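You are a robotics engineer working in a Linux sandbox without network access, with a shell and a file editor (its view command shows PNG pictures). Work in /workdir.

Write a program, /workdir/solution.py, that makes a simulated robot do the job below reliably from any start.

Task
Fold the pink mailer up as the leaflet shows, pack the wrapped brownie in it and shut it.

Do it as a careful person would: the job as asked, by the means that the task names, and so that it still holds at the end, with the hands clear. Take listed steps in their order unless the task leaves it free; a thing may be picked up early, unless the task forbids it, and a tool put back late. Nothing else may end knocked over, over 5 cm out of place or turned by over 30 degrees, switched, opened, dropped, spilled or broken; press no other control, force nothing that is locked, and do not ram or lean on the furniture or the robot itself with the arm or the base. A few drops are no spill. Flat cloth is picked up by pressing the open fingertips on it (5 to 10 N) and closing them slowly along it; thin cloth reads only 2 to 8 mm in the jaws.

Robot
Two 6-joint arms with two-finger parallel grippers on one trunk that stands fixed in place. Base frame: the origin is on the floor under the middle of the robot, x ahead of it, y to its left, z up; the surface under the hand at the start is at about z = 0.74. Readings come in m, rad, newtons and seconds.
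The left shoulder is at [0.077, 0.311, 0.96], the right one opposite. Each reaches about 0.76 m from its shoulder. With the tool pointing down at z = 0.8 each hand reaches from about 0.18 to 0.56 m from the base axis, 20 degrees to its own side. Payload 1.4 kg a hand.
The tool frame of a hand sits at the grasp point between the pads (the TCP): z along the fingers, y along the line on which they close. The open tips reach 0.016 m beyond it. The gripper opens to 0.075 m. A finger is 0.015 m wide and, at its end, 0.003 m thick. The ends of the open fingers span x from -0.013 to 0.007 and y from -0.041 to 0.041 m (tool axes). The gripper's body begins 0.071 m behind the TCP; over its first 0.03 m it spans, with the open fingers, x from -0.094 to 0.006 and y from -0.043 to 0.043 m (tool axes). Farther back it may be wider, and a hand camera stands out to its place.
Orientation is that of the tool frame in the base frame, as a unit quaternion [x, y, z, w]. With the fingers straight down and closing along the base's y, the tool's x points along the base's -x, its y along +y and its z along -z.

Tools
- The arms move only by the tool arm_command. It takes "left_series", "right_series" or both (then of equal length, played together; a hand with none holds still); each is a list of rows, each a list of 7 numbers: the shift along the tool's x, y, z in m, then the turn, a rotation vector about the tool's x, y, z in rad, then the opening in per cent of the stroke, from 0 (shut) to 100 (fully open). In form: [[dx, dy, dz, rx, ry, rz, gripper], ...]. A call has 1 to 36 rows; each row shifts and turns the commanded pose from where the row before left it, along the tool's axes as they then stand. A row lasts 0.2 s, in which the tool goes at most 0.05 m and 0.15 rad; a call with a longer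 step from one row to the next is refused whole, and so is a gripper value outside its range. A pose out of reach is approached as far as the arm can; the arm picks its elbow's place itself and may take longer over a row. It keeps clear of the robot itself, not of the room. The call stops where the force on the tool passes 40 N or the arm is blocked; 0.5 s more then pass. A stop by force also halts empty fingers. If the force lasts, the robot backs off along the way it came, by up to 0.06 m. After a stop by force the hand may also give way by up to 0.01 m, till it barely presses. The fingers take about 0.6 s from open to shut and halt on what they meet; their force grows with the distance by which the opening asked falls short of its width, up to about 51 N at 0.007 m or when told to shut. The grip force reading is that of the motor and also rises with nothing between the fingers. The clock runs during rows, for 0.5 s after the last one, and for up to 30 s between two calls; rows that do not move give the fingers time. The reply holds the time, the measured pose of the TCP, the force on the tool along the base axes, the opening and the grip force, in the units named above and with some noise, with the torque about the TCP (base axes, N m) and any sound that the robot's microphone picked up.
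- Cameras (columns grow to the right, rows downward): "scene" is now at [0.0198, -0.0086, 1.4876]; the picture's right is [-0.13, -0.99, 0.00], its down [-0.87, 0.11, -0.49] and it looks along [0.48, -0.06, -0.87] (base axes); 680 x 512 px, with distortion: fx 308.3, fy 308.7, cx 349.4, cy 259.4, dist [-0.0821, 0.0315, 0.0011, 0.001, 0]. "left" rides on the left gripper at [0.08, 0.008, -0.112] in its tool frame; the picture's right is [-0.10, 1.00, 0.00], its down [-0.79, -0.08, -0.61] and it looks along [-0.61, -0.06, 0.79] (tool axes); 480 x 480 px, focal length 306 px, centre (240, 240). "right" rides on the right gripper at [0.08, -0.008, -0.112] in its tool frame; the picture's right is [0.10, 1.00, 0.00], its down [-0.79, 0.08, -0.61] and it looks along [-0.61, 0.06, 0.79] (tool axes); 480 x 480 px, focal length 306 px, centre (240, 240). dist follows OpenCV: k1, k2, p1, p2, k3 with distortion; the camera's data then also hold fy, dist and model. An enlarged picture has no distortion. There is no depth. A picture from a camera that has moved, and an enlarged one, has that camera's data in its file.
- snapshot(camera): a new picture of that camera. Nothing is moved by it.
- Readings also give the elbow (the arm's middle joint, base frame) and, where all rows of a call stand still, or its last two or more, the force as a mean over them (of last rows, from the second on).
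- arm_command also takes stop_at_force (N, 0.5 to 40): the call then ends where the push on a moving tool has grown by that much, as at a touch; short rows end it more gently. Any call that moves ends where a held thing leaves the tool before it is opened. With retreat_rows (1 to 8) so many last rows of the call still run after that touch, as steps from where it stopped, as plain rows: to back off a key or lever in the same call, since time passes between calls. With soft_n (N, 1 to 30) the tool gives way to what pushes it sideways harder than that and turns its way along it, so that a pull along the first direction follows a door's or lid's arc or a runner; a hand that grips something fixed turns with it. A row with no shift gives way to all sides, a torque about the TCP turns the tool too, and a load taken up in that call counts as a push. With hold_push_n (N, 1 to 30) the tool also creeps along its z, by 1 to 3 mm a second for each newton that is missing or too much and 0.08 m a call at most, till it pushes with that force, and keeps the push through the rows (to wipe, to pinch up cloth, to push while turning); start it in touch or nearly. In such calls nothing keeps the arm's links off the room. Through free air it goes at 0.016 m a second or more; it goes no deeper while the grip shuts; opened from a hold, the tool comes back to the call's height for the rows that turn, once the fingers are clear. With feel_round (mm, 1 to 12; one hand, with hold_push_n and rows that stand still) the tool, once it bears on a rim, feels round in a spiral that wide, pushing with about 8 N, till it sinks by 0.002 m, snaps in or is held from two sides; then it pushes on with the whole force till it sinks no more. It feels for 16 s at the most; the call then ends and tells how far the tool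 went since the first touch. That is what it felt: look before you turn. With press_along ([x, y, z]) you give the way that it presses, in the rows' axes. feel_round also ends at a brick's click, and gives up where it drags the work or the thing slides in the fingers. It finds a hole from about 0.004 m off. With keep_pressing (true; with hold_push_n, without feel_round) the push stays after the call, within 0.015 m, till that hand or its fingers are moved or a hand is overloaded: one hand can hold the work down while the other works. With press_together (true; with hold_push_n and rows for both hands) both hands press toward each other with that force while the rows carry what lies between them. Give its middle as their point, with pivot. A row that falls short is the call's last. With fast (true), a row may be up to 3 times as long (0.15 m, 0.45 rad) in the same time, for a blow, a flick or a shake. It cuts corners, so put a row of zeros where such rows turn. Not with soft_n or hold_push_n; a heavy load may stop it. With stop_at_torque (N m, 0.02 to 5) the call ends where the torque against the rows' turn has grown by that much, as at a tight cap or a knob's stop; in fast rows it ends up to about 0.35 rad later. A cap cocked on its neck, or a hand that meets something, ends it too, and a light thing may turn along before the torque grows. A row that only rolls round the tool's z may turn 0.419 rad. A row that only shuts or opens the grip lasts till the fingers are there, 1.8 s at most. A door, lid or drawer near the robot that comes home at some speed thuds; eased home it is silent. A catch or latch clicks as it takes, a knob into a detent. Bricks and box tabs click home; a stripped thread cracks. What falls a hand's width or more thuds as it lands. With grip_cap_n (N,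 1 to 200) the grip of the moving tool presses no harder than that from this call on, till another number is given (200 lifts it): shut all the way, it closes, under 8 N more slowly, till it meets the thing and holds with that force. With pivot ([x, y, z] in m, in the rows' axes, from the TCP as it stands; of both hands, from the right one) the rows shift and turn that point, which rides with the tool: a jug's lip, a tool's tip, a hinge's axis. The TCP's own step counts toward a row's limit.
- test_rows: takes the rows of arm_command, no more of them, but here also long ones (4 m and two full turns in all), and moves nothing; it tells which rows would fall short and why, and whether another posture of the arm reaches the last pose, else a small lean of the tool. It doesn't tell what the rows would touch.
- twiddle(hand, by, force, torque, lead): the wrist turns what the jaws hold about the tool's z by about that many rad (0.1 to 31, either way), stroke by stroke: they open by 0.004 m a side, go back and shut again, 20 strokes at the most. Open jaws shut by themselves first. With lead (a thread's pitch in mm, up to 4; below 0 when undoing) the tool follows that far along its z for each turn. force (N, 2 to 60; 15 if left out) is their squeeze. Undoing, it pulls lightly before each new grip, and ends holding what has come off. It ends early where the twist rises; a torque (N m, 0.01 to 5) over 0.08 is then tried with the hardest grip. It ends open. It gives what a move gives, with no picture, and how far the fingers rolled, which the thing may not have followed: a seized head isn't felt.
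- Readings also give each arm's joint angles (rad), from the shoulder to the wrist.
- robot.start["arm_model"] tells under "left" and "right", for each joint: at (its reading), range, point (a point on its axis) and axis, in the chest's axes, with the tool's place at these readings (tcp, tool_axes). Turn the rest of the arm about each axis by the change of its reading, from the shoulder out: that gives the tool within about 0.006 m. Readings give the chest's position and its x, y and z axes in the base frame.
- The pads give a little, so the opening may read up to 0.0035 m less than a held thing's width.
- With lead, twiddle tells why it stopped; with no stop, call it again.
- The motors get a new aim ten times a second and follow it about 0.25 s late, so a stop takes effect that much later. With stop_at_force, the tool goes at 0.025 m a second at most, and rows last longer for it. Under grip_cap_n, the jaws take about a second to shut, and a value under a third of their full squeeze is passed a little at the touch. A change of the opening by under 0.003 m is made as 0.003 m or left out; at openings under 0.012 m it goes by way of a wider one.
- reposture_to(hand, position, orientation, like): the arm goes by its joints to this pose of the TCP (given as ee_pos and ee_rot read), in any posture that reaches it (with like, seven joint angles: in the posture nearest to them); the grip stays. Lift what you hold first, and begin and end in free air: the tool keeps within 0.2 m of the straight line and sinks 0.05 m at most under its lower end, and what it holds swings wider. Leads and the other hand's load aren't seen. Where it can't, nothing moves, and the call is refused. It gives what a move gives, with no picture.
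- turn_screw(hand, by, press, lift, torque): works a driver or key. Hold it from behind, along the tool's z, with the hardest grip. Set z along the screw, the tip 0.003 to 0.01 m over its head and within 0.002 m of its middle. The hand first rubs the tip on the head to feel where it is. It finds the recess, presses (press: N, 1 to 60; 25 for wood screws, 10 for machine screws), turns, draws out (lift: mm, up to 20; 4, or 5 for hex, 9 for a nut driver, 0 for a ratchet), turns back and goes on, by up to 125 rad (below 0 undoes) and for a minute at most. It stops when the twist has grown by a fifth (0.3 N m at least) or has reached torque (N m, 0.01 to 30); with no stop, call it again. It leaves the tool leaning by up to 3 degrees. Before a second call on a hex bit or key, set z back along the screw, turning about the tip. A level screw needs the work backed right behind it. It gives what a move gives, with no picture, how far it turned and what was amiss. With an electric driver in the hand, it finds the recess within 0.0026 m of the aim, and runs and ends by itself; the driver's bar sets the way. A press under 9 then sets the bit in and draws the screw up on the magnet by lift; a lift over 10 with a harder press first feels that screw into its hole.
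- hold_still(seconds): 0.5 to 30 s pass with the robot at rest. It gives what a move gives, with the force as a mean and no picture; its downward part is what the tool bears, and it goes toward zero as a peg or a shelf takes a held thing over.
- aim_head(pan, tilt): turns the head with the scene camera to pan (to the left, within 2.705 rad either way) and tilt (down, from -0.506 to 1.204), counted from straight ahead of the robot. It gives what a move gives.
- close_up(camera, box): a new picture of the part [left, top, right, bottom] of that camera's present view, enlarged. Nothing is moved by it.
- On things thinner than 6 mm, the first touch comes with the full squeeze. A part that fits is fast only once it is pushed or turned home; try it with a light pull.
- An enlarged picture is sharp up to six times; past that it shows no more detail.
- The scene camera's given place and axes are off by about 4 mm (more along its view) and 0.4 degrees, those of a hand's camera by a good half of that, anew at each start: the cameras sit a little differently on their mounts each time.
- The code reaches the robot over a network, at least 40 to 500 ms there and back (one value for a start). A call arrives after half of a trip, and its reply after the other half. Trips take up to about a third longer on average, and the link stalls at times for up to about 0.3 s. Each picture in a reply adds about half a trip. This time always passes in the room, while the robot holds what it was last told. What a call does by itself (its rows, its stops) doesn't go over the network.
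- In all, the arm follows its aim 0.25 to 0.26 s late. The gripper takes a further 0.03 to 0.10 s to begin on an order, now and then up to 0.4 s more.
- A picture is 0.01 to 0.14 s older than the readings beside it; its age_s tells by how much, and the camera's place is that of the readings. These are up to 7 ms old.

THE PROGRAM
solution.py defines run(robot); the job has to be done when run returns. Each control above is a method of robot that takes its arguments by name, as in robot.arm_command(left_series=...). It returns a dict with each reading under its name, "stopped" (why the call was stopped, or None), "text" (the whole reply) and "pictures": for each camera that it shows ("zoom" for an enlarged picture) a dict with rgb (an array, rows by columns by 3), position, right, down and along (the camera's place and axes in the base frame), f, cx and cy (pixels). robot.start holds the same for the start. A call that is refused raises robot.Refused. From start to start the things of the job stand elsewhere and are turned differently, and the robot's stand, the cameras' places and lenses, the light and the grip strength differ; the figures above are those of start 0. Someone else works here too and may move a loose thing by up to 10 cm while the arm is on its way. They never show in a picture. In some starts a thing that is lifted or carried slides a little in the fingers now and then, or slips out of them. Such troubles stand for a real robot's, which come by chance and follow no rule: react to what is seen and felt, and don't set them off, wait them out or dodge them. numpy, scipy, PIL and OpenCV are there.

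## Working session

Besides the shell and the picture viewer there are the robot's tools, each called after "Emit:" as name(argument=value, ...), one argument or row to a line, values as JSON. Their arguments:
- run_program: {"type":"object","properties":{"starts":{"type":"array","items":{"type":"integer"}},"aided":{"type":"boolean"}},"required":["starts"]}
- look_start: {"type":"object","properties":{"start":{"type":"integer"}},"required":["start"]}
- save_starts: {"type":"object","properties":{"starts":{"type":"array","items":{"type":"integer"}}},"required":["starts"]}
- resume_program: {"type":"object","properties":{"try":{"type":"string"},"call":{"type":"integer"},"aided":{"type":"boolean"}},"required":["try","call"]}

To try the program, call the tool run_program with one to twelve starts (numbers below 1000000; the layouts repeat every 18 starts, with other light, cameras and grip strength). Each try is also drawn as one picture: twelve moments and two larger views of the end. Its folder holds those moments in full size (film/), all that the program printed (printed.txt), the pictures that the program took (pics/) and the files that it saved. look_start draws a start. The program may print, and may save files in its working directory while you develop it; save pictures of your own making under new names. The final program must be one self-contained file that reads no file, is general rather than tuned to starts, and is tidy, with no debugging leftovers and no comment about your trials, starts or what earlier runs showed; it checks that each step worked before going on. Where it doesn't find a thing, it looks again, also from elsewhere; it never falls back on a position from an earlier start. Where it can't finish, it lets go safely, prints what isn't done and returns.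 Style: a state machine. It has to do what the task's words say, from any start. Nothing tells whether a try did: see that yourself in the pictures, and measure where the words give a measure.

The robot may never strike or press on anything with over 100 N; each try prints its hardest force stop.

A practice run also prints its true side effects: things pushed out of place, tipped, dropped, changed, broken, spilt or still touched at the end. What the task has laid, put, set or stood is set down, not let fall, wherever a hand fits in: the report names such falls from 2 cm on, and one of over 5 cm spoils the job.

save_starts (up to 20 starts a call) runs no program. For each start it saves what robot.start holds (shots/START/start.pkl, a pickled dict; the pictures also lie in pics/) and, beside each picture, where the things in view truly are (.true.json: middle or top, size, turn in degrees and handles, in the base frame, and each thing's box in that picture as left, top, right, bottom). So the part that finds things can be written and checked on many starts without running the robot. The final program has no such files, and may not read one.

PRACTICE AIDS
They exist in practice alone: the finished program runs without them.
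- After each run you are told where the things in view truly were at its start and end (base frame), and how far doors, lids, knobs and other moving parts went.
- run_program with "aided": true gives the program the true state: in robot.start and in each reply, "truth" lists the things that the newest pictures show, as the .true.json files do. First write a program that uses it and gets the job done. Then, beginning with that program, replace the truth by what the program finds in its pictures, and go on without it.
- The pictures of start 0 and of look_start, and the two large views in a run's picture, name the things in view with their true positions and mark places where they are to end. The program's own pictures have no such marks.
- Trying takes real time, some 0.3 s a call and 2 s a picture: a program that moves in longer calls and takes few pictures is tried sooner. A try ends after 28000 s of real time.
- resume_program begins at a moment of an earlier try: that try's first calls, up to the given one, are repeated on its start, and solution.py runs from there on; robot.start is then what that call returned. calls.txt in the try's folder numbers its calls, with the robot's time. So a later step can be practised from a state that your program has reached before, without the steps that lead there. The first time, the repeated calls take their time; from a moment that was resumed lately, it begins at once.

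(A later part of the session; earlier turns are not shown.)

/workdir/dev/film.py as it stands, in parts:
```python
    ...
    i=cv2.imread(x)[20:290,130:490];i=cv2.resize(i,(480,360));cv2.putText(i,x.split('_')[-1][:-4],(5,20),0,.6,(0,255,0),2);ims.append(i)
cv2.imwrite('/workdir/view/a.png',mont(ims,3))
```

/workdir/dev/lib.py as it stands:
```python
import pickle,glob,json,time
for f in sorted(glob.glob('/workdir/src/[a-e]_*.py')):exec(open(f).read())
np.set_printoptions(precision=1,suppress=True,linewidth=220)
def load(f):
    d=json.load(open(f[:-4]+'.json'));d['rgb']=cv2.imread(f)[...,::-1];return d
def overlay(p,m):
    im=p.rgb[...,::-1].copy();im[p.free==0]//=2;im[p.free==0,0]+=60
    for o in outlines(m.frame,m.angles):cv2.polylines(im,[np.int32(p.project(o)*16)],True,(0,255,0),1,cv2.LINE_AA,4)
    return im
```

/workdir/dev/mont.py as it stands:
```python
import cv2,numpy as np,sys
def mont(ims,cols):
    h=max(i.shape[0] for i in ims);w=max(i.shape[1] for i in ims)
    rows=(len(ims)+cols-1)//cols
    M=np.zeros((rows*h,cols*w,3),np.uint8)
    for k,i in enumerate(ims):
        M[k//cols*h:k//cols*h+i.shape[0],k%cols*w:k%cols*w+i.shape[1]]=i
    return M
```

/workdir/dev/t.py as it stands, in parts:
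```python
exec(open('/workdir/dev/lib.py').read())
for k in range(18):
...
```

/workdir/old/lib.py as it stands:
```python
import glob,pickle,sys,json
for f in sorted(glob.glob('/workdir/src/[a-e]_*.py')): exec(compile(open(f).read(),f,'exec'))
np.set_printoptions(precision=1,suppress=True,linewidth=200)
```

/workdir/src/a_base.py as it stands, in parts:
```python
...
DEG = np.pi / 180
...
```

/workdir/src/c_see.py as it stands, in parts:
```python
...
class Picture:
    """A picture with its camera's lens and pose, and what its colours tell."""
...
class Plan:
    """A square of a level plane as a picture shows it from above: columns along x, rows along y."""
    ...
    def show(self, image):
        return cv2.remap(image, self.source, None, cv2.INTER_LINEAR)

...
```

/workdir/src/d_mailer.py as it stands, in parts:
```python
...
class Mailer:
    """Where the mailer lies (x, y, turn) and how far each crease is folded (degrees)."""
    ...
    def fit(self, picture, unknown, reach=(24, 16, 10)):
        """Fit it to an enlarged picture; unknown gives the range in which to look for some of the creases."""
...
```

```bash
cd /workdir && cat > /tmp/m.py <<'E'
import sys,glob;sys.path.insert(0,'/workdir/dev')
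from mont import *
L='007/081 012/082 022/136 024/143 028/152 032/175 033/166 033/177 034/178 034/191 034/219 035/231 040/222 043/255 043/268 045/270 051/328 051/340 051/347 051/361 051/369 051/374 052/371 052/394'.split()
ims=[]
for k in L:
    i=cv2.imread('/workdir/runs/%s_start5/pics/%s_zoom.png'%tuple(k.split('/')));i=cv2.resize(i,(280,210),interpolation=cv2.INTER_AREA);cv2.putText(i,k,(5,20),0,.6,(0,255,0),2);ims.append(i)
cv2.imwrite('/workdir/view/a.png',mont(ims,6))
E
python3 /tmp/m.py; for r in 024 033 034 051 052; do echo $r; cut -c1-230 runs/${r}_start5/printed.txt | grep -E 'box|ckpt' | head -12; done
```

```text
024
p1 87 l [-74.3 139.9  69. ] miss [1.7 0.3 0.1] F [-9.9 -3.1  3.7] g0.0 box [0.345, 0.004, 0.741] -87.0 0 | back=49.4 lid=1.5 LW=15.6
end 98 box [0.338, 0.005, 0.742] -85.0 0 | back=84.9 lid=1.3 RFE=1.1 RBE=-18.4 RT=1.3 LBE=-18.4 LW=15.2
== ckpt back call 98 t 258.0
in 105 [ 44.4 -97.4   6. ] miss [-0.1 16.6  5.6] g75.0 box [0.341, 0.004, 0.741] -84.0 0 | back=83.7 lid=1.1 RFE=1.0 RBE=-18.4 RT=0.9 LBE=-18.4 LW=15.2
up 106 [ 22.2 -59.1  38.8] miss [-21.   51.4  28.5] g75.0 box [0.341, 0.004, 0.741] -84.0 0 | back=83.7 lid=1.1 RFE=1.0 RBE=-18.4 RT=0.9? LBE=-18.4 LW=15.2
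up 107 [ 29.  -60.7  43.4] miss [-14.5  45.6  21.2] g75.0 box [0.341, 0.004, 0.741] -84.0 0 | back=83.7 lid=1.1 RFE=1.0 RBE=-18.4 RT=0.9? LBE=-18.4 LW=15.2
up 108 [ 36.2 -62.7  52.1] miss [-7.7 31.9 12.2] g75.0 box [0.341, 0.004, 0.741] -84.0 0 | back=83.7 lid=1.1 RFE=1.0 RBE=-18.4 RT=0.9? LBE=-18.4 LW=15.2
end 110 box [0.341, 0.004, 0.741] -84.0 0 | back=83.7 lid=1.1 RFE=1.0 RBE=-18.4? RT=0.9 LBE=-18.4 LW=15.2
== ckpt f1 call 110 t 284.5
033
sweep 125 [  75.9 -103.4   13.6] miss [  5.   -0.8 -10.2] g75.0 box [0.38, 0.0, 0.741] -88.0 0 | front=22.6 back=82.6 lid=1.1 RFE=32.6 RBE=-18.4? RT=1.1 LBE=-18.4 LW=15.1 LT=0.8
sweep 126 [ 78.4 -81.2  30.8] miss [  7.5   2.7 -13.8] g75.0 box [0.383, 0.0, 0.741] -86.0 0 | front=55.7 back=82.5 lid=1.1 RFE=36.1 RBE=-18.4 RT=1.1 LBE=-18.3 LW=15.1 LT=0.8
out 129 box [0.384, 0.0, 0.741] -86.0 0 | front=26.8 back=82.5 lid=1.1 RFE=17.0 RBE=-18.4 RT=1.1 LBE=-18.3 LW=15.1 LT=0.8
raise 132 [ 39.3 -93.9  23.5] miss [-0.8 -7.1 -2. ] g41.8 box [0.387, 0.001, 0.741] -86.0 0 | front=44.8 back=81.8 lid=1.0 RFE=16.9 RBE=-18.3 RT=0.9 LBE=-18.3 LW=15.1 LO=0.6 LT=0.7
raise 133 r [ 38.4 -60.2  38.7] miss [-1.6 -3.7  5.2] F [-2.7 -0.4 -3.2] g6.4 box [0.387, 0.001, 0.741] -85.0 0 | front=81.0 back=81.6 lid=1.0 RFE=16.9 RBE=-18.3 RT=0.9 LBE=-18.3 LW=15.1 LO=0.9 LT=0.6
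pinch 134 r [ 38.7 -54.6  37.5] miss [-1.3  1.9  4. ] F [ 2.3 -0.6 13.4] g2.6 box [0.387, 0.001, 0.741] -86.0 0 | front=89.1 back=81.5 lid=1.0 RFE=16.9 RBE=-18.3 RT=0.8 LBE=-18.3 LW=15.1 LO=0.9 LT=0.6
free 135 r [ 38.4 -54.9  37.6] miss [-1.6  1.6  4.1] F [-0.6 -0.6 13.4] g2.6 box [0.387, 0.001, 0.741] -86.0 0 | front=89.2 back=81.5 lid=1.0 RFE=16.9 RBE=-18.3 RT=0.8 LBE=-18.3 LW=15.1 LO=0.9 LT=0.6
== ckpt pinchR call 136 t 343.4
034
out 143 box [0.388, 0.001, 0.741] -86.0 0 | front=89.1 back=80.9 lid=1.0 RFE=16.9 RBE=-18.3 RT=0.8 LFE=92.5 LBE=-18.3 LW=14.5 LO=0.8 LT=0.6
out 150 box [0.389, 0.0, 0.741] -87.0 0 | front=89.1 back=72.8 lid=0.8? RFE=16.9 RBE=-18.1 RT=0.8 LFE=92.5 LBE=86.6 LW=14.5 LO=0.8 LT=0.6
pinch 157 l [-40.9 -56.5  29.5] miss [-0.9 -0.  -0.5] F [-5.9  4.3  8.2] g2.4 r [ 38.6 -57.8  37.6] miss [-2.1  2.9  4.1] F [-0.4 -1.9 11.8] g2.6 box [0.389, 0.0, 0.741] -87.0 0 | front=89.4 back=72.8 lid=0.8 RFE=16.9 RBE=-18.1 RT
swap 158 box [0.389, 0.0, 0.741] -87.0 0 | front=89.7 back=72.8 lid=0.8? RFE=16.9 RBE=-18.1 RT=0.8 LFE=92.4 LBE=86.6 LW=14.5? LO=0.7 LT=0.6
== ckpt pinchL call 158 t 400.4
out 165 box [0.389, 0.0, 0.741] -87.0 0 | front=89.8 back=72.8 lid=0.8? RFE=92.8 RBE=-18.1 RT=0.8 LFE=92.4 LBE=86.6 LW=14.5? LO=0.7 LT=0.6
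out 172 box [0.39, 0.001, 0.741] -86.0 0 | front=89.8 back=67.3 lid=0.7? RFE=92.8 RBE=86.5 RT=0.7 LFE=92.4 LBE=86.5 LW=14.5? LO=0.7 LT=0.5
== ckpt ears call 173 t 438.7
051
low 264 r [ 5.3  6.1 24.5] miss [ 1.3 -6.9 -1.5] F [-6.6 -6.2  0.9] g51.9 box [0.397, -0.002, 0.741] -86.0 0 | front=89.1 back=90.9 RFE=89.5? RBE=89.5? RO=89.6 RT=81.4 RI=97.8 LFE=89.5 LBE=89.5 LW=-1.9 LO=89.6 LT=80.3 LI=98.9
== ckpt packed call 266 t 674.2
squeezed 275 r [ 48.2  53.8 113.3] miss [ 2.6  1.3 -1.7] F [-10.1   0.    3.1] g5.9 box [0.396, 0.001, 0.742] -86.0 0 | RW=172.0
squeezed 282 l [-49.3  55.  111.9] miss [-3.8  2.5 -3.1] F [-7.9  4.5  4.1] g7.0 box [0.396, 0.004, 0.742] -86.0 0 | LW=172.0
unwing 284 box [0.399, -0.002, 0.741] -83.0 0 | RW=103.4
== ckpt wings call 284 t 717.1
== ckpt tuck call 296 t 737.7
unwing 297 box [0.402, -0.006, 0.742] -81.0 0 | lid=3.0 LW=107.8
stop 303 l [-13.3  65.6  -0.9] miss [-3.3  1.1 -2.9] F [-1.5  2.2 14.3] g0.0 box [0.403, -0.005, 0.741] -81.0 0 | 
== ckpt stop call 304 t 754.8
swing 305 r [ -9.9   7.9 144.4] miss [ 2.3  9.9 12.8] F [9.  3.7 2.4] g42.0 box [0.402, -0.008, 0.741] -82.0 0 | lid=16.0 tuck=112.1 LW=103.4
swing 306 r [-11.8 -11.3 119.5] miss [-3.7 11.8 23.1] F [5.4 2.5 2.7] g45.5 box [0.403, -0.008, 0.741] -82.0 0 | lid=34.9 tuck=115.8
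052
over 320 r [ -7.8 -63.1  69.6] miss [  8.9 -13.9 -12. ] F [-8.  -3.2  3. ] g58.7 box [0.397, -0.006, 0.741] -84.0 0 | lid=83.8 tuck=95.3
shut 322 r [ -7.9 -64.2  57.2] miss [  8.8 -11.5  -5.3] F [ 1.  -4.1 18.4] g58.3 box [0.397, -0.006, 0.741] -84.0 0 | lid=91.5 tuck=88.0
free 324 box [0.398, -0.004, 0.741] -84.0 0 | 
free 325 box [0.398, -0.004, 0.741] -84.0 0 | 
```

View /workdir/view/a.png

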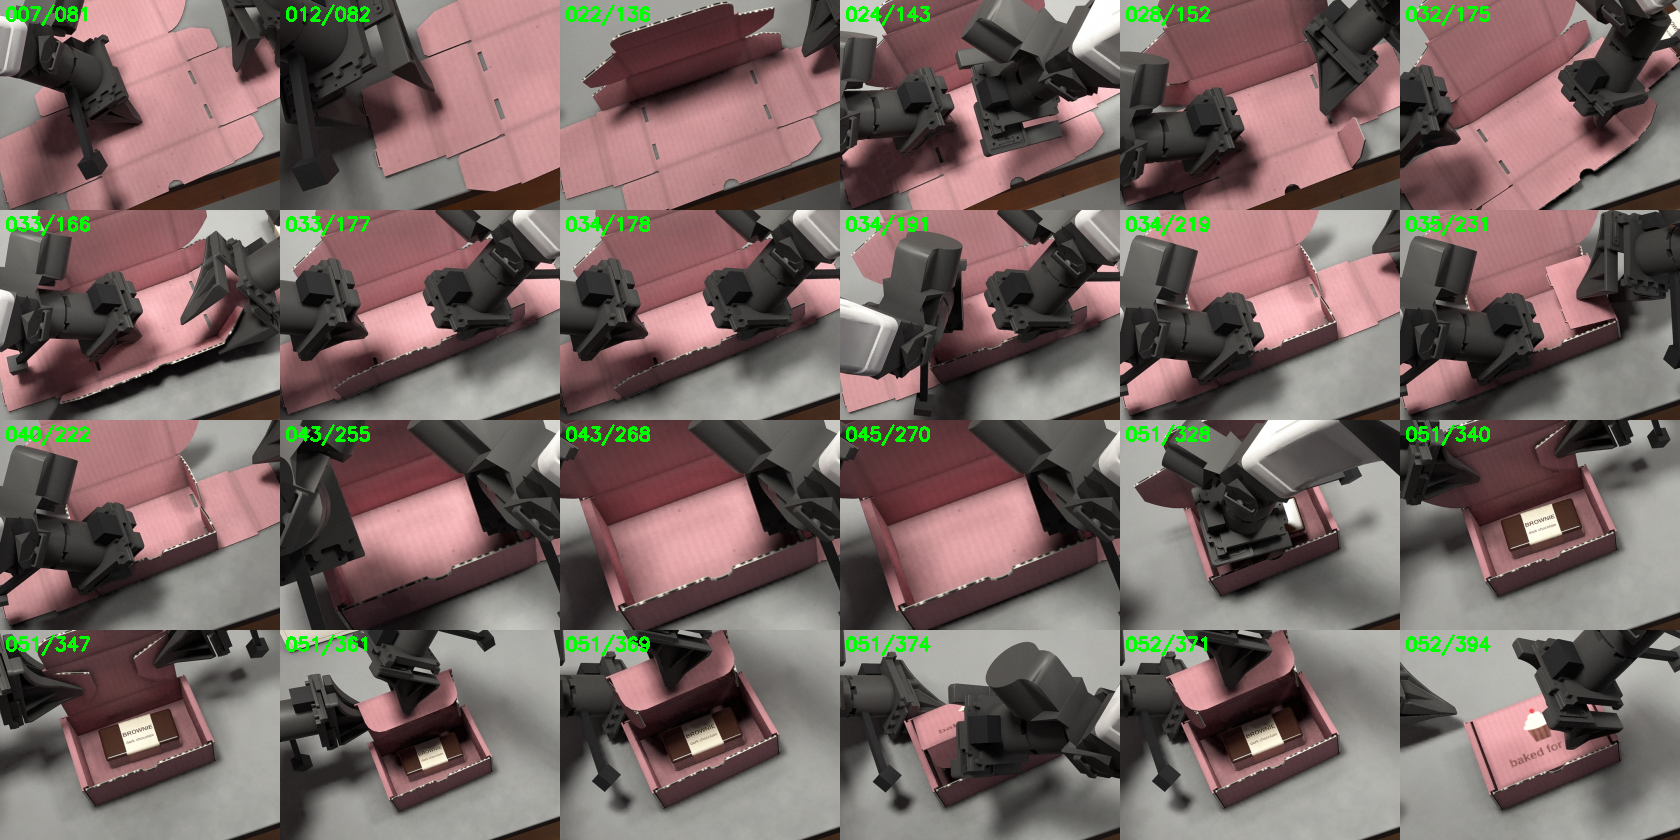

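```bash
cd /workdir && cat > dev/t.py <<'E'
exec(open('/workdir/dev/lib.py').read())
import sys;sys.path.insert(0,'/workdir/dev')
from mont import mont
BOXED={'front':89,'back':90,**{s+' '+n:v for s in('left','right') for n,v in(('front ear',90),('back ear',90),('outer',90),('top',81),('inner',99))}}
ab=lambda n:''.join(w[0] for w in n.split()).upper() if ' ' in n else n
C=[('007/081',(.341,.004,-85),{},{}),
('033/177',(.387,.001,-86),{'front':89.2,'back':81.5,'lid':1,'right front ear':16.9,'right back ear':-18.3,'left back ear':-18.3,'left wing':15.1},{'back':(50,100),'front':(20,100)}),
('034/219',(.39,.001,-86),{'front':89.8,'back':67.3,'lid':1,'right front ear':92.8,'right back ear':86.5,'left front ear':92.4,'left back ear':86.5,'left wing':14.5},{'back':(50,100),'right back ear':(-20,110),'right front ear':(0,110)}),
('051/340',(.396,.001,-86),{**BOXED,'right wing':172,'left wing':-2},{'right wing':(0,175)}),
('051/369',(.403,-.005,-81),{**BOXED,'right wing':103,'left wing':108,'lid':3,'tuck':112},{'tuck':(0,120)}),
('052/394',(.398,-.004,-84),{**BOXED,'right wing':100,'left wing':100,'lid':91.5,'tuck':88},{'lid':(40,95)})]
ims=[];rng=np.random.default_rng(int(sys.argv[1]) if len(sys.argv)>1 else 0)
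for k,x,an,unk in C:
    p=Picture(load('/workdir/runs/%s_start5/pics/%s_zoom.png'%tuple(k.split('/'))))
    x=np.array(x)*[1,1,DEG];m=Mailer(x+rng.uniform(-1,1,3)*[.008,.008,.05],{n:v+(rng.uniform(-12,12) if n in unk else 0) for n,v in an.items()})
    t0=time.time();m.fit(p,unk);print(k,(m.x-x)*[1000,1000,1/DEG],{ab(n):round(m[n]-v,1) for n,v in an.items() if abs(m[n]-v)>1 or n in unk},'met %.2f wrong %.3f %.1fs'%(m.met,m.wrong,time.time()-t0))
    ims.append(cv2.resize(overlay(p,m),(544,410),interpolation=cv2.INTER_AREA))
cv2.imwrite('/workdir/view/a.png',mont(ims,3))
E
python3 dev/t.py 1;python3 dev/t.py
```

```text
007/081 [ 1.3 -2.5 -0.4] {} met 0.50 wrong 0.003 0.3s
033/177 [ 1.2 -1.5  0. ] {'front': np.float64(0.8), 'back': np.float64(-1.7), 'lid': np.float64(1.5), 'RFE': np.float64(1.4), 'RBE': np.float64(-1.7), 'LW': np.float64(1.2)} met 0.72 wrong 0.003 1.3s
034/219 [ 2.9 -3.2 -0.4] {'back': np.float64(-0.4), 'RFE': np.float64(0.6), 'RBE': np.float64(0.4)} met 0.70 wrong 0.026 1.3s
051/340 [ 2.5 -2.8 -0.2] {'LO': np.float64(-1.0), 'RW': np.float64(1.0), 'LW': np.float64(1.9)} met 0.71 wrong 0.060 0.9s
051/369 [ 2.3 -2.2 -0.5] {'RO': np.float64(-1.2), 'tuck': np.float64(7.4)} met 0.63 wrong 0.048 0.7s
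052/394 [ 1.7 -3.1 -0.9] {'lid': np.float64(3.6)} met 0.78 wrong 0.041 0.9s
007/081 [ 1.3 -2.5 -0.4] {} met 0.51 wrong 0.003 0.3s
033/177 [0.6 0.3 0.2] {'front': np.float64(1.4), 'back': np.float64(-0.9), 'RFE': np.float64(1.0), 'RBE': np.float64(-2.3)} met 0.48 wrong 0.005 1.3s
034/219 [ 2.9 -3.3 -0.3] {'back': np.float64(-0.4), 'RFE': np.float64(1.1), 'RBE': np.float64(0.5), 'LBE': np.float64(-1.1)} met 0.72 wrong 0.026 1.7s
051/340 [ 2.5 -2.8 -0.2] {'RW': np.float64(1.1), 'LW': np.float64(1.9)} met 0.71 wrong 0.060 0.9s
051/369 [ 2.3 -2.2 -0.5] {'RO': np.float64(-1.2), 'tuck': np.float64(7.4)} met 0.62 wrong 0.048 0.8s
052/394 [ 1.7 -3.1 -0.9] {'lid': np.float64(2.2)} met 0.78 wrong 0.041 1.0s
```

View /workdir/view/a.png

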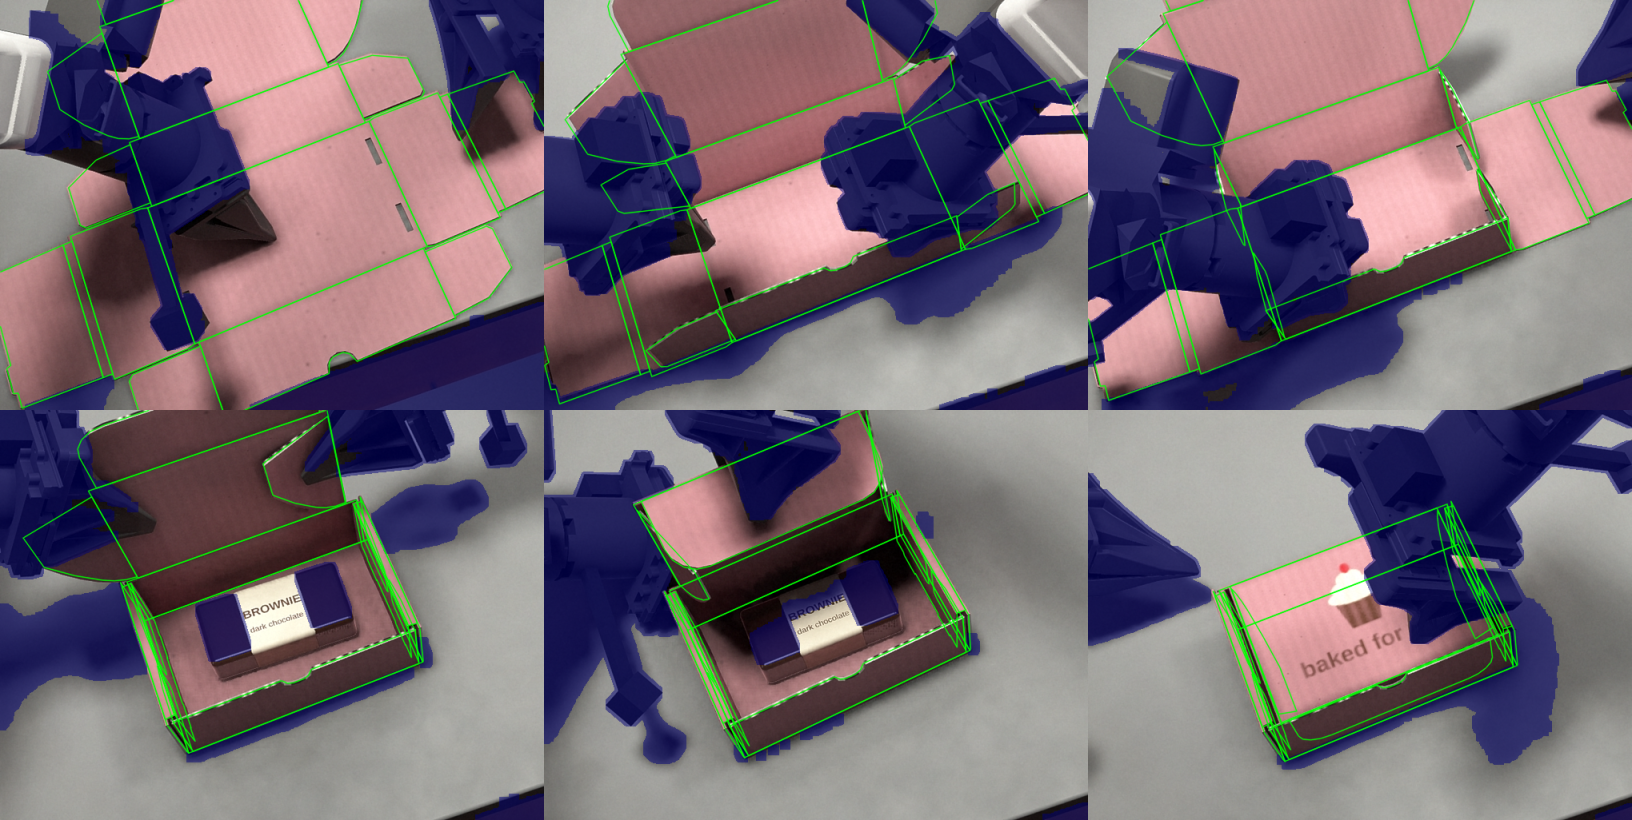

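```bash
cd /workdir && for r in 017 021 032 034 043 044 045 049 050 051; do echo "#### $r: $(sed -n 1p runs/${r}_start5/printed.txt | cut -c1-80)"; sed -n '/^def run(robot)/,$p' runs/${r}_start5/solution.py | cut -c1-330; done | head -120
```

```text
#### 017: restored /workdir/state/cal_44_129.5_234929139.pkl 0.0000
def run(robot):
    s,tag=restore(robot,Exp)
    L,R=s.left,s.right;H=s.hands;a=L
    s.press(R,(20,35),(25,0,0),25);s.say('hold',R,box=True)
    o=(10,10,0);v=180
    H.move({a:[Step(s.at(a,(135,v,60),o,75),.03,100)]})
    H.place({a:[Step(s.at(a,(129.5,v,6),o,75),.015)]})
    H.move({a:[Step(s.at(a,(129,v,1),o,75),.003,push=-1*Z,rows=2)]});s.sayf('down',a)
    H.move({a:[Step(s.at(a,(124,v,1),o,75),.003,push=s.vec(a,(-6,0,-1.5)),rows=4)]});s.sayf('in',a,box=True)
    def st(t):
        k=min(1,t/6);an={'back':t,'lid':5*k,'right wing':6*k}
        return Step(s.at(a,on('right wing',(124,v,1),an),o,75),.002,push=s.vec(a,way('right wing',(-5,0,1.3*k),an)))
    t0=0
    for t in (1,3,6,10,15,20,25):
        H.move({a:[st(x) for x in np.linspace(t0,t,4)[1:]]});t0=t;s.sayf('arc',a)
    s.shot('a',.2,(-.05,.1,.02))
    H.move({a:[Step(rows=2),Step(shifted(a.goal,s.vec(a,(20,0,0))*MM),.005)]});s.sayf('off',a,box=True)
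    save(s,'w1')
#### 021: restored /workdir/state/w1_77_194.4_237642863.pkl 0.0000
def run(robot):
    s,tag=restore(robot,Exp)
    L,R=s.left,s.right;H=s.hands;a=L;s.sync()
    s.lift(R,(0,0,40));s.press(R,(45,-30),(35,25,90),15,up=40)
    o=(50,0,0)
    H.move({a:[Step(s.at(a,(145,172,30),o),.02,0)]});H.place({a:[Step(s.at(a,(138,172,4),o),.01)]})
    H.move({a:[Step(s.at(a,(110,172,4),o),.004,push=s.vec(a,(-1.5,0,0)))]});s.say('under',a)
    def st(t,F=1.3):
        an={'back':t,'lid':5*F/1.3};p=(np.interp(t,[0,30,60,90,120],[108,105,90,70,60]),np.interp(t,[0,90],[172,160]),-4)
        p=on('lid',p,an);p[2]=max(p[2],4)
        return Step(s.at(a,p,o),.012,push=s.vec(a,way('lid',(0,0,F),an)))
    for t0,t1 in((0,15),(15,40),(40,80),(80,118)):
        H.move({a:[st(t) for t in np.linspace(t0,t1,9)[1:]]});s.say('p1',a,box=True)
    s.shot('p1')
    H.move({a:[st(t,1.3*max(0,t-62)/56) for t in np.linspace(118,50,12)[1:]]});s.say('rel',a,box=True)
    s.lift(R,(0,0,30));s.press(R,(140,5),(50,5,0),20,up=30);s.shot('h2')
    H.move({a:[st(t,1.3*np.clip((t-62)/56,0,1)) for t in np.linspace(50,166,24)[1:]]+[Step(rows=2,push=-1.3*Z)]});s.say('p2',a,box=True);s.shot('p2')
    H.move({a:[st(t,1.3*max(0,t-88)/78) for t in np.linspace(166,78,14)[1:]]});s.say('rel',a,box=True)
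    H.move({a:[Step(shifted(a.goal,s.vec(a,(110,0,0))*MM),.02)]});s.lift(R,(20,0,60));s.shot('end');s.say('end',box=True);save(s,'back')
#### 032: restored /workdir/state/fe_113_293.4_240040758.pkl 0.0000
def run(robot):
    s,tag=restore(robot,Exp)
    L,R=s.left,s.right;H=s.hands;a=L;s.sync()
    s.lift(L,(0,0,15));s.press(L,(15,-18),(45,0,90),22,up=15);a=R;s.sync();o=(65,0,0)
    H.move({a:[Step(s.at(a,(155,-95,30),o,75),.02)]});H.place({a:[Step(s.at(a,(146,-95,4),o,75),.01)]})
    H.move({a:[Step(s.at(a,(92,-106,3),o,75),.006,push=s.vec(a,(-1,0,0)))]});s.sayf('under',a)
    H.move({a:[Step(s.at(a,(72,-106,3),o,75),.004,push=s.vec(a,(-4,0,0)))]});s.sayf('under',a)
    def st(t,F=1):
        an={'front':t};p=on('front',(72,I(t,[0,50],[-106,-100]),-3),an);p[2]=max(p[2],3);g=I(t,[20,60],[75,0])
        return Step(s.at(a,p,(I(t,[0,15,50,95],[65,70,65,55]),I(t,[0,40],[0,-10]),0),g),.008,g/.75,push=s.vec(a,way('front',(0,0,I(t,[20,60],[5.5,4])*F*min(1,t/10)),an)))
    for T in (np.linspace(0,30,7),np.linspace(30,85,8)):
        H.move({a:[st(t) for t in T[1:]]});s.sayf('sweep',a,box=True)
        if s.A('front')<12:return
    s.shot('front')
    H.move({a:[Step(shifted(a.goal,s.vec(a,(0,-35,-10))*MM),.01),Step(shifted(a.goal,s.vec(a,(90,-35,20))*MM),.02)]});s.say('out',box=True);s.sync()
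    pinch_front(s,R,t0=45);s.say('pinch',R,box=True);s.lift(L,(60,0,80));s.say('free',R,box=True);s.shot('pinch');s.sync();save(s,'pinchR')
#### 034: restored /workdir/state/pinchR_136_343.4_240313572.pkl 0.0200
def run(robot):
    s,tag=restore(robot,Exp)
    L,R=s.left,s.right;H=s.hands;s.sync()
    for w in('front','back'):ear(s,L,w,{'front':90,'back':s.A('back')});s.sync()
    H.move({L:[Step(s.at(L,(150,-56,110),(38,0,60)),.025,100)]})
    pinch_front(s,L);s.say('pinch',L,R,box=True);unpinch(s,R);s.sync();s.say('swap',box=True);save(s,'pinchL')
    for w in('front','back'):ear(s,R,w,{'front':90,'back':s.A('back')});s.sync()
    s.shot('ears');save(s,'ears')
#### 043: restored /workdir/state/sideL_197_507.4_242220205.pkl 0.0020
def run(robot):
    s,tag=restore(robot,Exp)
    L,R=s.left,s.right;H=s.hands;s.sync();a=L
    H.move({a:[Step(a.tip,rows=4)]});s.sayf('relax',a)
    H.move({a:[Step(grip=30,rows=6)]},grip_cap_n=200);s.sayf('open',a)
    H.move({a:[Step(shifted(a.goal,s.vec(a,(0,-30,70))*MM))]});s.sayf('up',a,box=True);s.shot('open',.13);s.sync();save(s,'openL')
    if s.A('left inner')<80:return
    o=(25,15,60)
    H.move({a:[Step(s.at(a,(84,0,85),o),grip=0,rows=4)]});H.place({a:[Step(s.at(a,(84,0,68),o),.01)]})
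    H.move({a:[Step(s.at(a,(84,0,61),o),.003)]})
    for F in(4,8,14,22):H.move({a:[Step(push=-F*Z,rows=3)]});s.say('F%d'%F,a)
    s.lift(a,(30,0,50));s.say('end',box=True);s.shot('pressed',.13);save(s,'pressedL')
#### 044: restored /workdir/state/pressedL_213_532.5_242384712.pkl 0.0160
def run(robot):
    s,tag=restore(robot,Exp)
    L,R=s.left,s.right;H=s.hands;s.sync()
    pinch_side(s,L);let_go(s,R);s.say('swap',L,box=True)
    carry(s,(.505,-.22,TABLE_Z),np.pi/2,.008);s.sync();save(s,'parked')
    side(s,R,L);lock(s,R);save(s,'sides')
    carry(s,(*s.box[:2,3],TABLE_Z+.003),np.arctan2(s.box[1,0],s.box[0,0])+np.pi,.08);s.say('in',box=True);s.shot('in');save(s,'packed')
#### 045: restored /workdir/state/pressedL_213_532.5_242384712.pkl 0.0160
def run(robot):
    s,tag=restore(robot,Exp)
    L,R=s.left,s.right;H=s.hands;s.sync()
    pinch_side(s,L);let_go(s,R);s.say('swap',R)
    H.anchor(R);print(H.reply['text'][:150],gap6(R.aim,R.read_pose(H.reply))*1000);s.say('anch',R)
    for p in((150,0,120),(170,20,140),(150,0,120)):H.glide({R:[Step(s.at(R,p,(0,20,0)))]});s.say('free',R)
    carry(s,(.505,-.22,TABLE_Z),np.pi/2,.008);s.sync();save(s,'parked')
    side(s,R,L);lock(s,R);save(s,'sides');let_go(s,L);s.park(L);s.sync()
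    carry(s,(*s.box[:2,3],TABLE_Z+.003),np.arctan2(s.box[1,0],s.box[0,0])+np.pi,.08);s.say('in',box=True);s.shot('in');save(s,'packed')
#### 049: restored /workdir/state/sides_244_616.7_242955682.pkl 0.0130
def run(robot):
    s,tag=restore(robot,Exp)
    L,R=s.left,s.right;H=s.hands;s.sync()
    for cap in(5,10):
        seat(s,R,cap);s.sync()
        if s.A('right top')>75:break
    if s.A('right top')<79.5:press_strip(s,R)
    H.move({R:[Step(s.at(R,(200,-20,130),(30,15,60)),.025)]});let_go(s,L);H.move({L:[Step(s.at(L,(200,-20,130),(30,15,60)),.025)]});s.sync()
    pack(s);s.sync();save(s,'packed');s.expect=BOXED
    pinch_lid(s,L);s.sync();H.move({R:[Step(s.at(R,(170,0,140),(45,0,90)),.025,10)]})
    del s.expect
    wing(s,R);H.move({L:[Step(grip=12,rows=3),Step(s.at(L,(140,57,135),WO),.02)]});wing(s,L);unwing(s,R);s.sync();save(s,'wings')
    fold_tuck(s,R,L);s.shot('tuck',.25,(0,0,.1));save(s,'tuck')
#### 050: restored /workdir/state/sides_244_616.7_242955682.pkl 0.0130
def run(robot):
    s,tag=restore(robot,Exp)
    L,R=s.left,s.right;H=s.hands;s.sync();a=R
    o=(0,38,0);k=s.at(a,(85,5,20),o)
    H.move({a:[Step(k@pose([0,0,-.08]),.025,40)]});H.place({a:[Step(k,.015)]})
    for cap in(4,7,11):
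        H.move({a:[Step(grip=0,rows=8)]},grip_cap_n=cap);s.say('cap%d %.1f'%(cap,H.reply['right_finger_force']),a)
        w0=a.tip[2,3];T=a.goal
        for F in(10,15,21):
```

```bash
cd /workdir && cut -c1-200 runs/050_start5/printed.txt | head -30; cut -c1-200 runs/045_start5/printed.txt | head -24; cut -c1-160 runs/051_start5/printed.txt | grep tuck | head -9;  cut -c1-160 runs/052_start5/printed.txt | head -14
```

```text
restored /workdir/state/sides_244_616.7_242955682.pkl 0.0130
cap4 6.0 250 r [86.3  4.9 22. ] miss [ 1.3 -0.1  2. ] F [-4.7 -5.8  3. ] g9.5  front=88.2 back=91.0 RFE=89.5? RBE=89.5? RO=90.0 RT=70.5 RI=109.6 LFE=89.9 LBE=89.8 LW=-1.9 LO=90.4 LT=80.5 LI=100.0
   >> 251 ['heard: click, click']
 F10 251 r [86.5  0.7 13.4] miss [ 1.5 -4.3 -6.6] F [-2.2 -1.9  8. ] g9.9  RT=80.5 RI=99.8
open 253  RI=97.8
== ckpt sides call 253 t 637.1
restored /workdir/state/pressedL_213_532.5_242384712.pkl 0.0160
swap 217 r [ 71.7 -30.9 104.2] miss [-11.   17.8  22.7] F [ 6.2  4.9 -2.2] g26.4  front=88.1 back=91.3 RFE=92.4 RBE=86.6 LFE=89.5 LBE=90.0? LW=-2.0 LO=90.0 LT=81.1 LI=99.4
t: 545.2
left_ee_pos: [0.386, 0.0891, 0.7711]
left_ee_rot: [-0.013, 0.951, 0.036, 0.305]
left_force: [-4.5, 2.9, 7.1]
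left_wrist_torque: [0.11, -0.26, [  4.6   1.5   5.7  27.8 -30.8  -6.9]
anch 218 r [ 84.8 -45.9  92.4] miss [ 2.1  2.7 10.9] F [-2.4 -5.5  2. ] g26.4  
free 219 r [150.3   0.2 120.4] miss [0.3 0.2 0.4] F [-8.9 -3.6 -1.6] g26.4  
free 220 r [169.2  20.  140.3] miss [-0.8  0.   0.3] F [-9.9 -2.1 -2.3] g26.4  
free 221 r [149.4   0.7 120.5] miss [-0.6  0.7  0.5] F [10.1  3.5 -0.3] g26.4  
gap 0.0519 4.8
{'name': 'wrapped brownie', 'centre': [0.505, -0.211, 0.754], 'size': [0.105, 0.052, 0.028], 'yaw': -90.0, 'tilt': 0, 'foot_top_z': [0.74, 0.768], 'n': 227}
== ckpt parked call 227 t 568.2
tilt 229 box [0.394, -0.002, 0.757] -85.0 6 | RW=-1.5?
down 231 box [0.393, 0.001, 0.742] -86.0 0 | RO=7.3 RT=4.3 RI=3.8
roll 233 [92.5 -4.8 35.9] miss [ 2.4  0.4 -1.3] g60.3  RBE=90.0 RO=90.4 RT=79.8 RI=10.2
roll 234 [89.8 -9.3 20.2] miss [-3.2 -4.3 -1.5] g36.7  RT=99.2 RI=47.5
roll 235 [90.8 -7.8 18. ] miss [-6.5 -2.8  1.7] g22.0  RFE=89.7 RT=88.1 RI=75.5
pinch 236 [89.6 -7.9 18.5] miss [-1.1 -2.9  2.1] g8.8  RT=72.2 RI=108.0
   >> 243 ['heard: click, click']
press 243 r [86.8 -2.5 61.2] miss [ 3.8 -2.5 -0.8] F [ 0.2 -1.5 14.2] g0.0  RT=80.5 RI=98.7
== ckpt sides call 244 t 616.7
   >> 248 ['stops so far: 1, the hardest at 40 N', 'stopped in row 10 (right hand): the force on the tool passed its limit at 40 N (the readings are from after the stop); the commanded pose is now the
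tuck 24 F4.0 m-1.0 287 r [ -9.1  62.5 208. ] miss [ 6.2 -3.   4.5] F [18.6  5.3  4.6] g33.0  tuck=10.2
tuck 48 F3.9 m11.9 288 r [ -8.8  59.1 206.7] miss [ 6.8  6.5 10.2] F [17.1  5.   5.2] g35.6  tuck=12.2
tuck 48 F5.1 m10.1 289 r [ -9.   56.8 206.3] miss [6.6 4.2 9.9] F [16.6  4.4  6.7] g35.4  lid=1.6 tuck=13.8
tuck 48 F6.1 m7.6 290 r [ -8.8  54.3 205.3] miss [6.8 1.6 8.8] F [9.7 0.8 3.8] g35.4  tuck=16.3
tuck 48 F6.8 m7.3 291 r [ -8.8  53.9 205.1] miss [6.8 1.3 8.6] F [10.3  1.6  4.7] g35.4  
tuck 72 F7.6 m2.3 293 r [ -9.8  38.1 188.6] miss [ 6.1 -6.1  4.4] F [11.   2.8  6.7] g38.3  tuck=54.5
tuck 96 F7.8 m-14.9 294 r [ -9.2  29.4 152.8] miss [  7.  -11.6 -16.2] F [-1.4  0.1  5.9] g38.5  tuck=114.9
tuck 112 F5.5 m-2.5 295 r [-10.4  35.2 153. ] miss [ 6.  -6.5 -5.4] F [-14.8  -6.4   2.7] g38.7  lid=-0.1
== ckpt tuck call 296 t 737.7
restored /workdir/state/stop_304_754.8_245882594.pkl 0.0020
swing 15 F3.0 m-6.4 305 r [ -9.2  11.5 144.9] miss [ 5.2 -6.3 -2.4] F [9.9 3.2 3.4] g38.7  front=89.6 back=91.3 lid=15.3 tuck=111.8 RFE=89.5? RBE=89.5? RW=103.3
swing 30 F2.5 m6.3 306 r [ -7.1   1.6 136.8] miss [5.1 3.6 5.2] F [8.5 1.9 2.8] g42.0  lid=21.7
swing 30 F2.9 m5.8 307 r [ -7.    1.7 136. ] miss [5.2 3.8 4.4] F [9.8 2.8 2.8] g42.0  tuck=114.0
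swing 30 F3.4 m4.8 308 r [ -6.7   1.3 135.2] miss [5.5 3.3 3.6] F [6.7 3.2 2.2] g41.1  
swing 30 F3.7 m4.8 309 r [ -6.6   1.2 135.2] miss [5.6 3.2 3.6] F [6.9 3.  2.9] g41.4  
swing 45 F4.1 m3.2 311 r [ -4.5 -15.3 114.4] miss [5.3 1.2 2.9] F [6.4 3.8 2.3] g42.9  lid=39.4
swing 45 F4.3 m3.1 312 r [ -4.5 -15.3 114.4] miss [5.3 1.3 2.9] F [6.2 2.6 1.3] g42.9  
swing 45 F4.6 m2.8 313 r [ -4.5 -15.5 114. ] miss [5.3 1.1 2.5] F [4.8 2.5 1.4] g42.9  
swing 45 F4.8 m2.7 314 r [ -4.4 -15.5 114. ] miss [5.4 1.1 2.5] F [5.3 3.6 1.4] g42.9  
swing 55 F5.0 m0.1 316 r [ -2.4 -25.7  97.1] miss [ 5.6 -2.6  0.7] F [5.2 3.9 1.1] g47.1  lid=53.8 tuck=107.3
swing 65 F5.0 m-2.4 317 r [ -0.9 -28.6  78.3] miss [ 5.2 -2.2 -2.4] F [-1.9 -0.7  7.5] g51.3  lid=67.1 tuck=105.4
swing 71 F4.8 m2.3 318 r [  1.2 -24.1  73.6] miss [6.1 2.6 2.5] F [-1.4 -1.3  8.1] g51.7  lid=69.0 tuck=114.2
over 320 r [ -7.8 -63.1  69.6] miss [  8.9 -13.9 -12. ] F [-8.  -3.2  3. ] g58.7 box [0.397, -0.006, 0.741] -84.0 0 | lid=83.8 tuck=95.3
```

```bash
cd /workdir && for r in 050 051 028 042; do echo "#### $r"; sed -n '/^def run(robot)/,$p' runs/${r}_start5/solution.py | cut -c1-300; done; echo; cut -c1-170 runs/017_start5/printed.txt; cut -c1-170 runs/028_start5/printed.txt | tail -8; cut -c1-150 runs/034_start5/printed.txt | grep -v box | head; grep -n "pinch_ears(s" runs/04[0-2]_start5/solution.py | grep -v def | cut -c1-250 | head -3;  cut -c1-190 runs/040_start5/printed.txt | head -8
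```

```text
#### 050
def run(robot):
    s,tag=restore(robot,Exp)
    L,R=s.left,s.right;H=s.hands;s.sync();a=R
    o=(0,38,0);k=s.at(a,(85,5,20),o)
    H.move({a:[Step(k@pose([0,0,-.08]),.025,40)]});H.place({a:[Step(k,.015)]})
    for cap in(4,7,11):
        H.move({a:[Step(grip=0,rows=8)]},grip_cap_n=cap);s.say('cap%d %.1f'%(cap,H.reply['right_finger_force']),a)
        w0=a.tip[2,3];T=a.goal
        for F in(10,15,21):
            H.move({a:[Step(push=-F*Z,rows=3)]});s.say(' F%d'%F,a)
            if a.tip[2,3]<w0-.004:break
        H.move({a:[Step(shifted(T,Z*(a.tip[2,3]-w0)),push=-2*Z,rows=3)]})
        if s.A('right top')>79.5:break
    H.move({a:[Step(a.tip,rows=2),Step(grip=26,rows=4),Step(a.tip@pose([0,0,-.07]))]},grip_cap_n=200);s.say('open')
    if 75<s.A('right top')<79.5:press_strip(s,R)
    save(s,'sides')
#### 051
def run(robot):
    s,tag=restore(robot,Exp)
    L,R=s.left,s.right;H=s.hands;s.sync()
    H.move({R:[Step(s.at(R,(200,-20,130),(30,15,60)),.025)]});let_go(s,L);H.move({L:[Step(s.at(L,(200,-20,130),(30,15,60)),.025)]});s.sync()
    pack(s);s.sync();save(s,'packed')
    pinch_lid(s,L);s.sync();H.move({R:[Step(s.at(R,(170,0,140),(45,0,90)),.025,10)]})
    wing(s,R);H.move({L:[Step(grip=12,rows=3),Step(s.at(L,(140,57,135),WO),.02)]});wing(s,L);unwing(s,R);s.sync();save(s,'wings')
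    fold_tuck(s,R,L);s.shot('tuck',.25,(0,0,.1));save(s,'tuck')
    if s.A('tuck')>95:close(s,R,L)
#### 028
def run(robot):
    s,tag=restore(robot,Exp)
    L,R=s.left,s.right;H=s.hands;a=L;s.sync()
    H.move({a:[Step(s.at(a,(200,0,140),(45,0,30)),.03)]})
    s.press(L,(50,-35),(45,0,90),22);a=R;s.sync()
    for k in range(3):
        if scoop(s,a,'front ear',137.4,-80,top=45)>12:break
    else:return
    save(s,'fe')
    o=(57,-10,0)
    H.move({a:[Step(s.at(a,(150,-90,30),o),.02,0)]});H.place({a:[Step(s.at(a,(146,-90,4),o),.01)]})
    H.move({a:[Step(s.at(a,(120,-92,4),o),.005),Step(s.at(a,(100,-95,4),(55,-20,15)),.005,push=s.vec(a,(-1,0,0)))]});s.say('under',a)
    def st(t,F=1):
        an={'front':t};p=on('front',(I(t,[0,10,30,60],[100,85,75,70]),-100,-4),an);p[2]=max(p[2],4)
        return Step(s.at(a,p,(I(t,[0,15,50,95],[55,60,60,52]),I(t,[40,85],[-20,-10]),I(t,[0,30],[15,25]))),.008,push=s.vec(a,way('front',(0,0,3.3*F*min(1,t/10)),an)))
    for T in (np.linspace(0,30,7),np.linspace(30,85,8)):
        H.move({a:[st(t) for t in T[1:]]});s.say('sweep',a,box=True)
    s.shot('front')
    H.move({a:[st(t,max(0,t-50)/35) for t in np.linspace(85,35,5)[1:]]});H.move({a:[Step(shifted(a.goal,s.vec(a,(90,0,30))*MM),.02)]});s.say('out',box=True);s.sync()
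    pinch_front(s,R,t0=45);s.say('pinch',R,box=True);s.lift(L,(60,0,80));s.say('free',R,box=True);s.shot('pinch');s.sync();save(s,'pinchR')
#### 042
def run(robot):
    s,tag=restore(robot,Exp)
    L,R=s.left,s.right;H=s.hands;s.sync();a=L
    side(s,L,R);save(s,'rolled')
    H.move({a:[Step(grip=0,rows=6)]},grip_cap_n=12);s.sayf('cap12',a)
    if s.A('left top')+s.A('left inner')<170:H.move({a:[Step(rows=6)]},grip_cap_n=200);s.sayf('cap200',a)
    H.move({a:[Step(shifted(a.goal,-.003*Z),.003,push=-15*Z,rows=5)]});s.sayf('down',a);s.shot('down');save(s,'sideL')
    H.move({a:[Step(grip=40,rows=5),Step(shifted(a.goal,s.vec(a,(10,-30,80))*MM))]},grip_cap_n=200);s.sayf('open',a,box=True);s.shot('open')

restored /workdir/state/cal_44_129.5_234929139.pkl 0.0000
hold 47 r [22.9 30.5 -3.4] miss [ 2.9 -4.5 -6.4] F [ 0.  -0.8 27.8] g0.0 box [0.341, 0.004, 0.741] -85.0 0 | 
down 53 [-130.9  179.5    1.1] miss [-2.  -0.4 -0.1] g74.8  
in 54 [-122.9  178.3    0.6] miss [ 1.  -1.9  0.1] g75.0 box [0.341, 0.004, 0.741] -85.0 0 | 
arc 55 [-122.5  178.5    2.4] miss [ 1.5 -1.5 -2.2] g75.0  LW=2.2
arc 56 [-122.4  178.4    8.4] miss [ 1.5 -1.  -4.1] g75.0  back=1.5 LW=6.4
arc 57 [-121.1  176.8   23. ] miss [ 2.7 -0.9 -1. ] g75.0  back=4.7 lid=1.6 LW=14.1
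arc 58 [-101.1  176.8   38.8] miss [22.2 -0.3  8.4] g75.0  
arc 59 [-92.7 176.   48.3] miss [30.3  1.5  8.5] g75.0  
arc 60 [-90.1 168.   58.8] miss [32.8 -1.6  9.6] g75.0  
arc 61 [-88.6 164.6  69.3] miss [34.2 -0.4 10.7] g75.0  
off 63 [-142.6  162.9   61.7] miss [ 1.2 -0.7 -1.1] g75.0 box [0.341, 0.004, 0.741] -85.0 0 | 
== ckpt w1 call 63 t 169.7
== ckpt fe call 107 t 279.8
under 113 r [ 98.9 -87.5   3.7] miss [-1.1  7.5 -0.3] F [-7.   0.1  3.7] g0.0  back=84.6 lid=1.2 RFE=48.6 RBE=-18.4? RT=1.2 LBE=-18.4 LW=15.1
sweep 114 r [ 74.6 -93.8  25.5] miss [-0.4  3.1  7. ] F [ 4.5 -2.4 -5. ] g0.0 box [0.335, 0.004, 0.741] -88.0 0 | front=0.5 back=84.0 lid=1.1 RFE=112.0 RBE=-18.4? RT=1.1 
sweep 115 r [ 68.5 -46.7  45.5] miss [-1.5 19.1  1.2] F [ 9.  -0.9 -5.2] g0.0 box [0.335, 0.004, 0.741] -88.0 0 | front=0.7 back=79.5 lid=1.1? RFE=60.1 RBE=-18.4 RT=1.1 L
out 118 box [0.335, 0.004, 0.741] -88.0 0 | back=79.2 lid=1.1 RFE=46.4 RBE=-18.4? RT=1.1 LBE=-18.4 LW=15.1
pinch 126 r [ 47.5 -67.3  20.4] miss [  7.5 -10.8  -9.6] F [-3.8 -1.2  3.7] g0.0 box [0.335, 0.004, 0.741] -88.0 0 | back=79.2 lid=1.1? RFE=46.5 RBE=-18.4 RT=1.1 LBE=-18.
free 127 r [ 47.9 -67.6  20.2] miss [  7.9 -11.1  -9.8] F [-3.   0.3  3.7] g0.0 box [0.335, 0.004, 0.741] -88.0 0 | back=79.2 lid=1.1? RFE=46.5 RBE=-18.4 RT=1.1 LBE=-18.3
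== ckpt pinchR call 128 t 322.1
restored /workdir/state/pinchR_136_343.4_240313572.pkl 0.0200
front 139 l [-89.9 -19.6  24.4] miss [ 0.8 -0.9  1.4] F [-5.4  2.2  5.7] g0.0  front=89.1 back=81.5 lid=1.0 RFE=16.9 RBE=-18.3 RT=0.8 LFE=85.1 LBE=-18
front 140 l [-51.4 -43.2  21.5] miss [-2.1  1.1 -1.5] F [3.5 2.  4.5] g0.0  front=89.2 back=81.4 lid=1.0 RFE=16.9 RBE=-18.3 RT=0.8 LFE=172.0 LBE=-18.3
back 146 l [-89.7  21.2  28.3] miss [ 1.  -1.4 -0.4] F [ 5.2 -0.4 -6. ] g0.0  front=89.2 back=84.3 lid=0.8 RFE=16.9 RBE=-18.3 RT=0.8 LFE=92.5 LBE=87.3
back 147 l [-45.4  49.2  27.7] miss [3.9 1.4 3. ] F [-8.5  4.2  2.8] g0.0  front=89.1 back=72.8 lid=0.8 RFE=16.9 RBE=-18.2 RT=0.8 LFE=92.5 LBE=162.3 L
== ckpt pinchL call 158 t 400.4
front 161 r [ 90.9 -21.   22.8] miss [ 0.2 -2.3 -0.2] F [-7.6 -1.4  4.7] g0.0  front=89.7 back=72.8 lid=0.8? RFE=85.3 RBE=-18.1 RT=0.8 LFE=92.4 LBE=86
front 162 r [ 49.4 -43.7  22.2] miss [ 0.1  0.6 -0.8] F [ 4.3 -3.3  4.2] g0.0  front=89.8 back=72.8 lid=0.8? RFE=172.0 RBE=-18.1 RT=0.8 LFE=92.4 LBE=8
back 168 r [90.1 24.8 31.5] miss [-0.6 -2.  -1.7] F [ 7.1 -0.2 -5. ] g0.0  front=89.8 back=80.1 lid=0.7 RFE=92.8 RBE=88.2 RT=0.8 LFE=92.4 LBE=86.5 LW=
back 169 r [48.  52.8 28.3] miss [-1.4  1.6  2.6] F [-7.6 -5.6  3. ] g0.0  front=89.8 back=67.2 lid=0.7 RFE=92.8 RBE=161.7 RT=0.8 LFE=92.4 LBE=86.5 LW
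runs/040_start5/solution.py:714:    pinch_ears(s,R);unpinch(s,L);clear_wing(s,L);s.say('free',box=True);s.sync();save(s,'earsR')
restored /workdir/state/ears_173_438.7_240548506.pkl 0.0220
ear 176 r [85.4 35.2 41.1] miss [ 0.2 -1.5 -0.6] F [-6.4 -4.8  2.3] g2.9  front=89.8 back=67.7 RFE=92.8 RBE=90.2 LFE=92.4 LBE=86.5 LW=14.5?
set 177 r [85.2 20.4 29.4] miss [ 0.  -0.3  0.8] F [ 2.  -1.1  6.5] g2.9  back=89.7
both 178 r [85.6 14.4 19.2] miss [ 0.4 -0.6  0.2] F [-5.8 -5.1  4.1] g2.9  back=85.5 RFE=91.2
drag 179 r [87.  10.9 13.2] miss [ 1.4 -3.5 -3. ] F [-5.6 -3.8  6.6] g2.9  back=91.0
firm 180 r [86.5 11.7 13.7] miss [ 0.9 -2.7 -2.5] F [-5.1 -3.1  3.2] g2.2  
wing 183 l [-117.3   94.7  122.8] miss [-3.3  6.7  2.8] F [-9.2  1.5  0.3] g0.0  lid=-3.8 RFE=87.2 RBE=87.7 LW=-12.1
wing 184 l [-191.4   -1.3   87.5] miss [-1.4 -1.3 -2.5] F [ 7.3 -1.3 -2.6] g0.0  lid=-1.2
```

```bash
cd /workdir && cat > /tmp/m.py <<'E'
import sys,glob;sys.path.insert(0,'/workdir/dev')
exec(open('/workdir/dev/lib.py').read())
from mont import mont
ims=[]
for k in (3,13,7,9,15,0):
    st=pickle.load(open('/workdir/shots/%d/start.pkl'%k,'rb'));p=Picture(st['pictures']['scene']);P=Plan(p,(.5,0),.5,.002)
    ims.append(np.ascontiguousarray(P.show(p.rgb)[::-1,::-1].transpose(1,0,2)[:420,:,::-1]))
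cv2.imwrite('/workdir/view/a.png',mont(ims,3))
E
python3 /tmp/m.py
```

```text
(no output)
```

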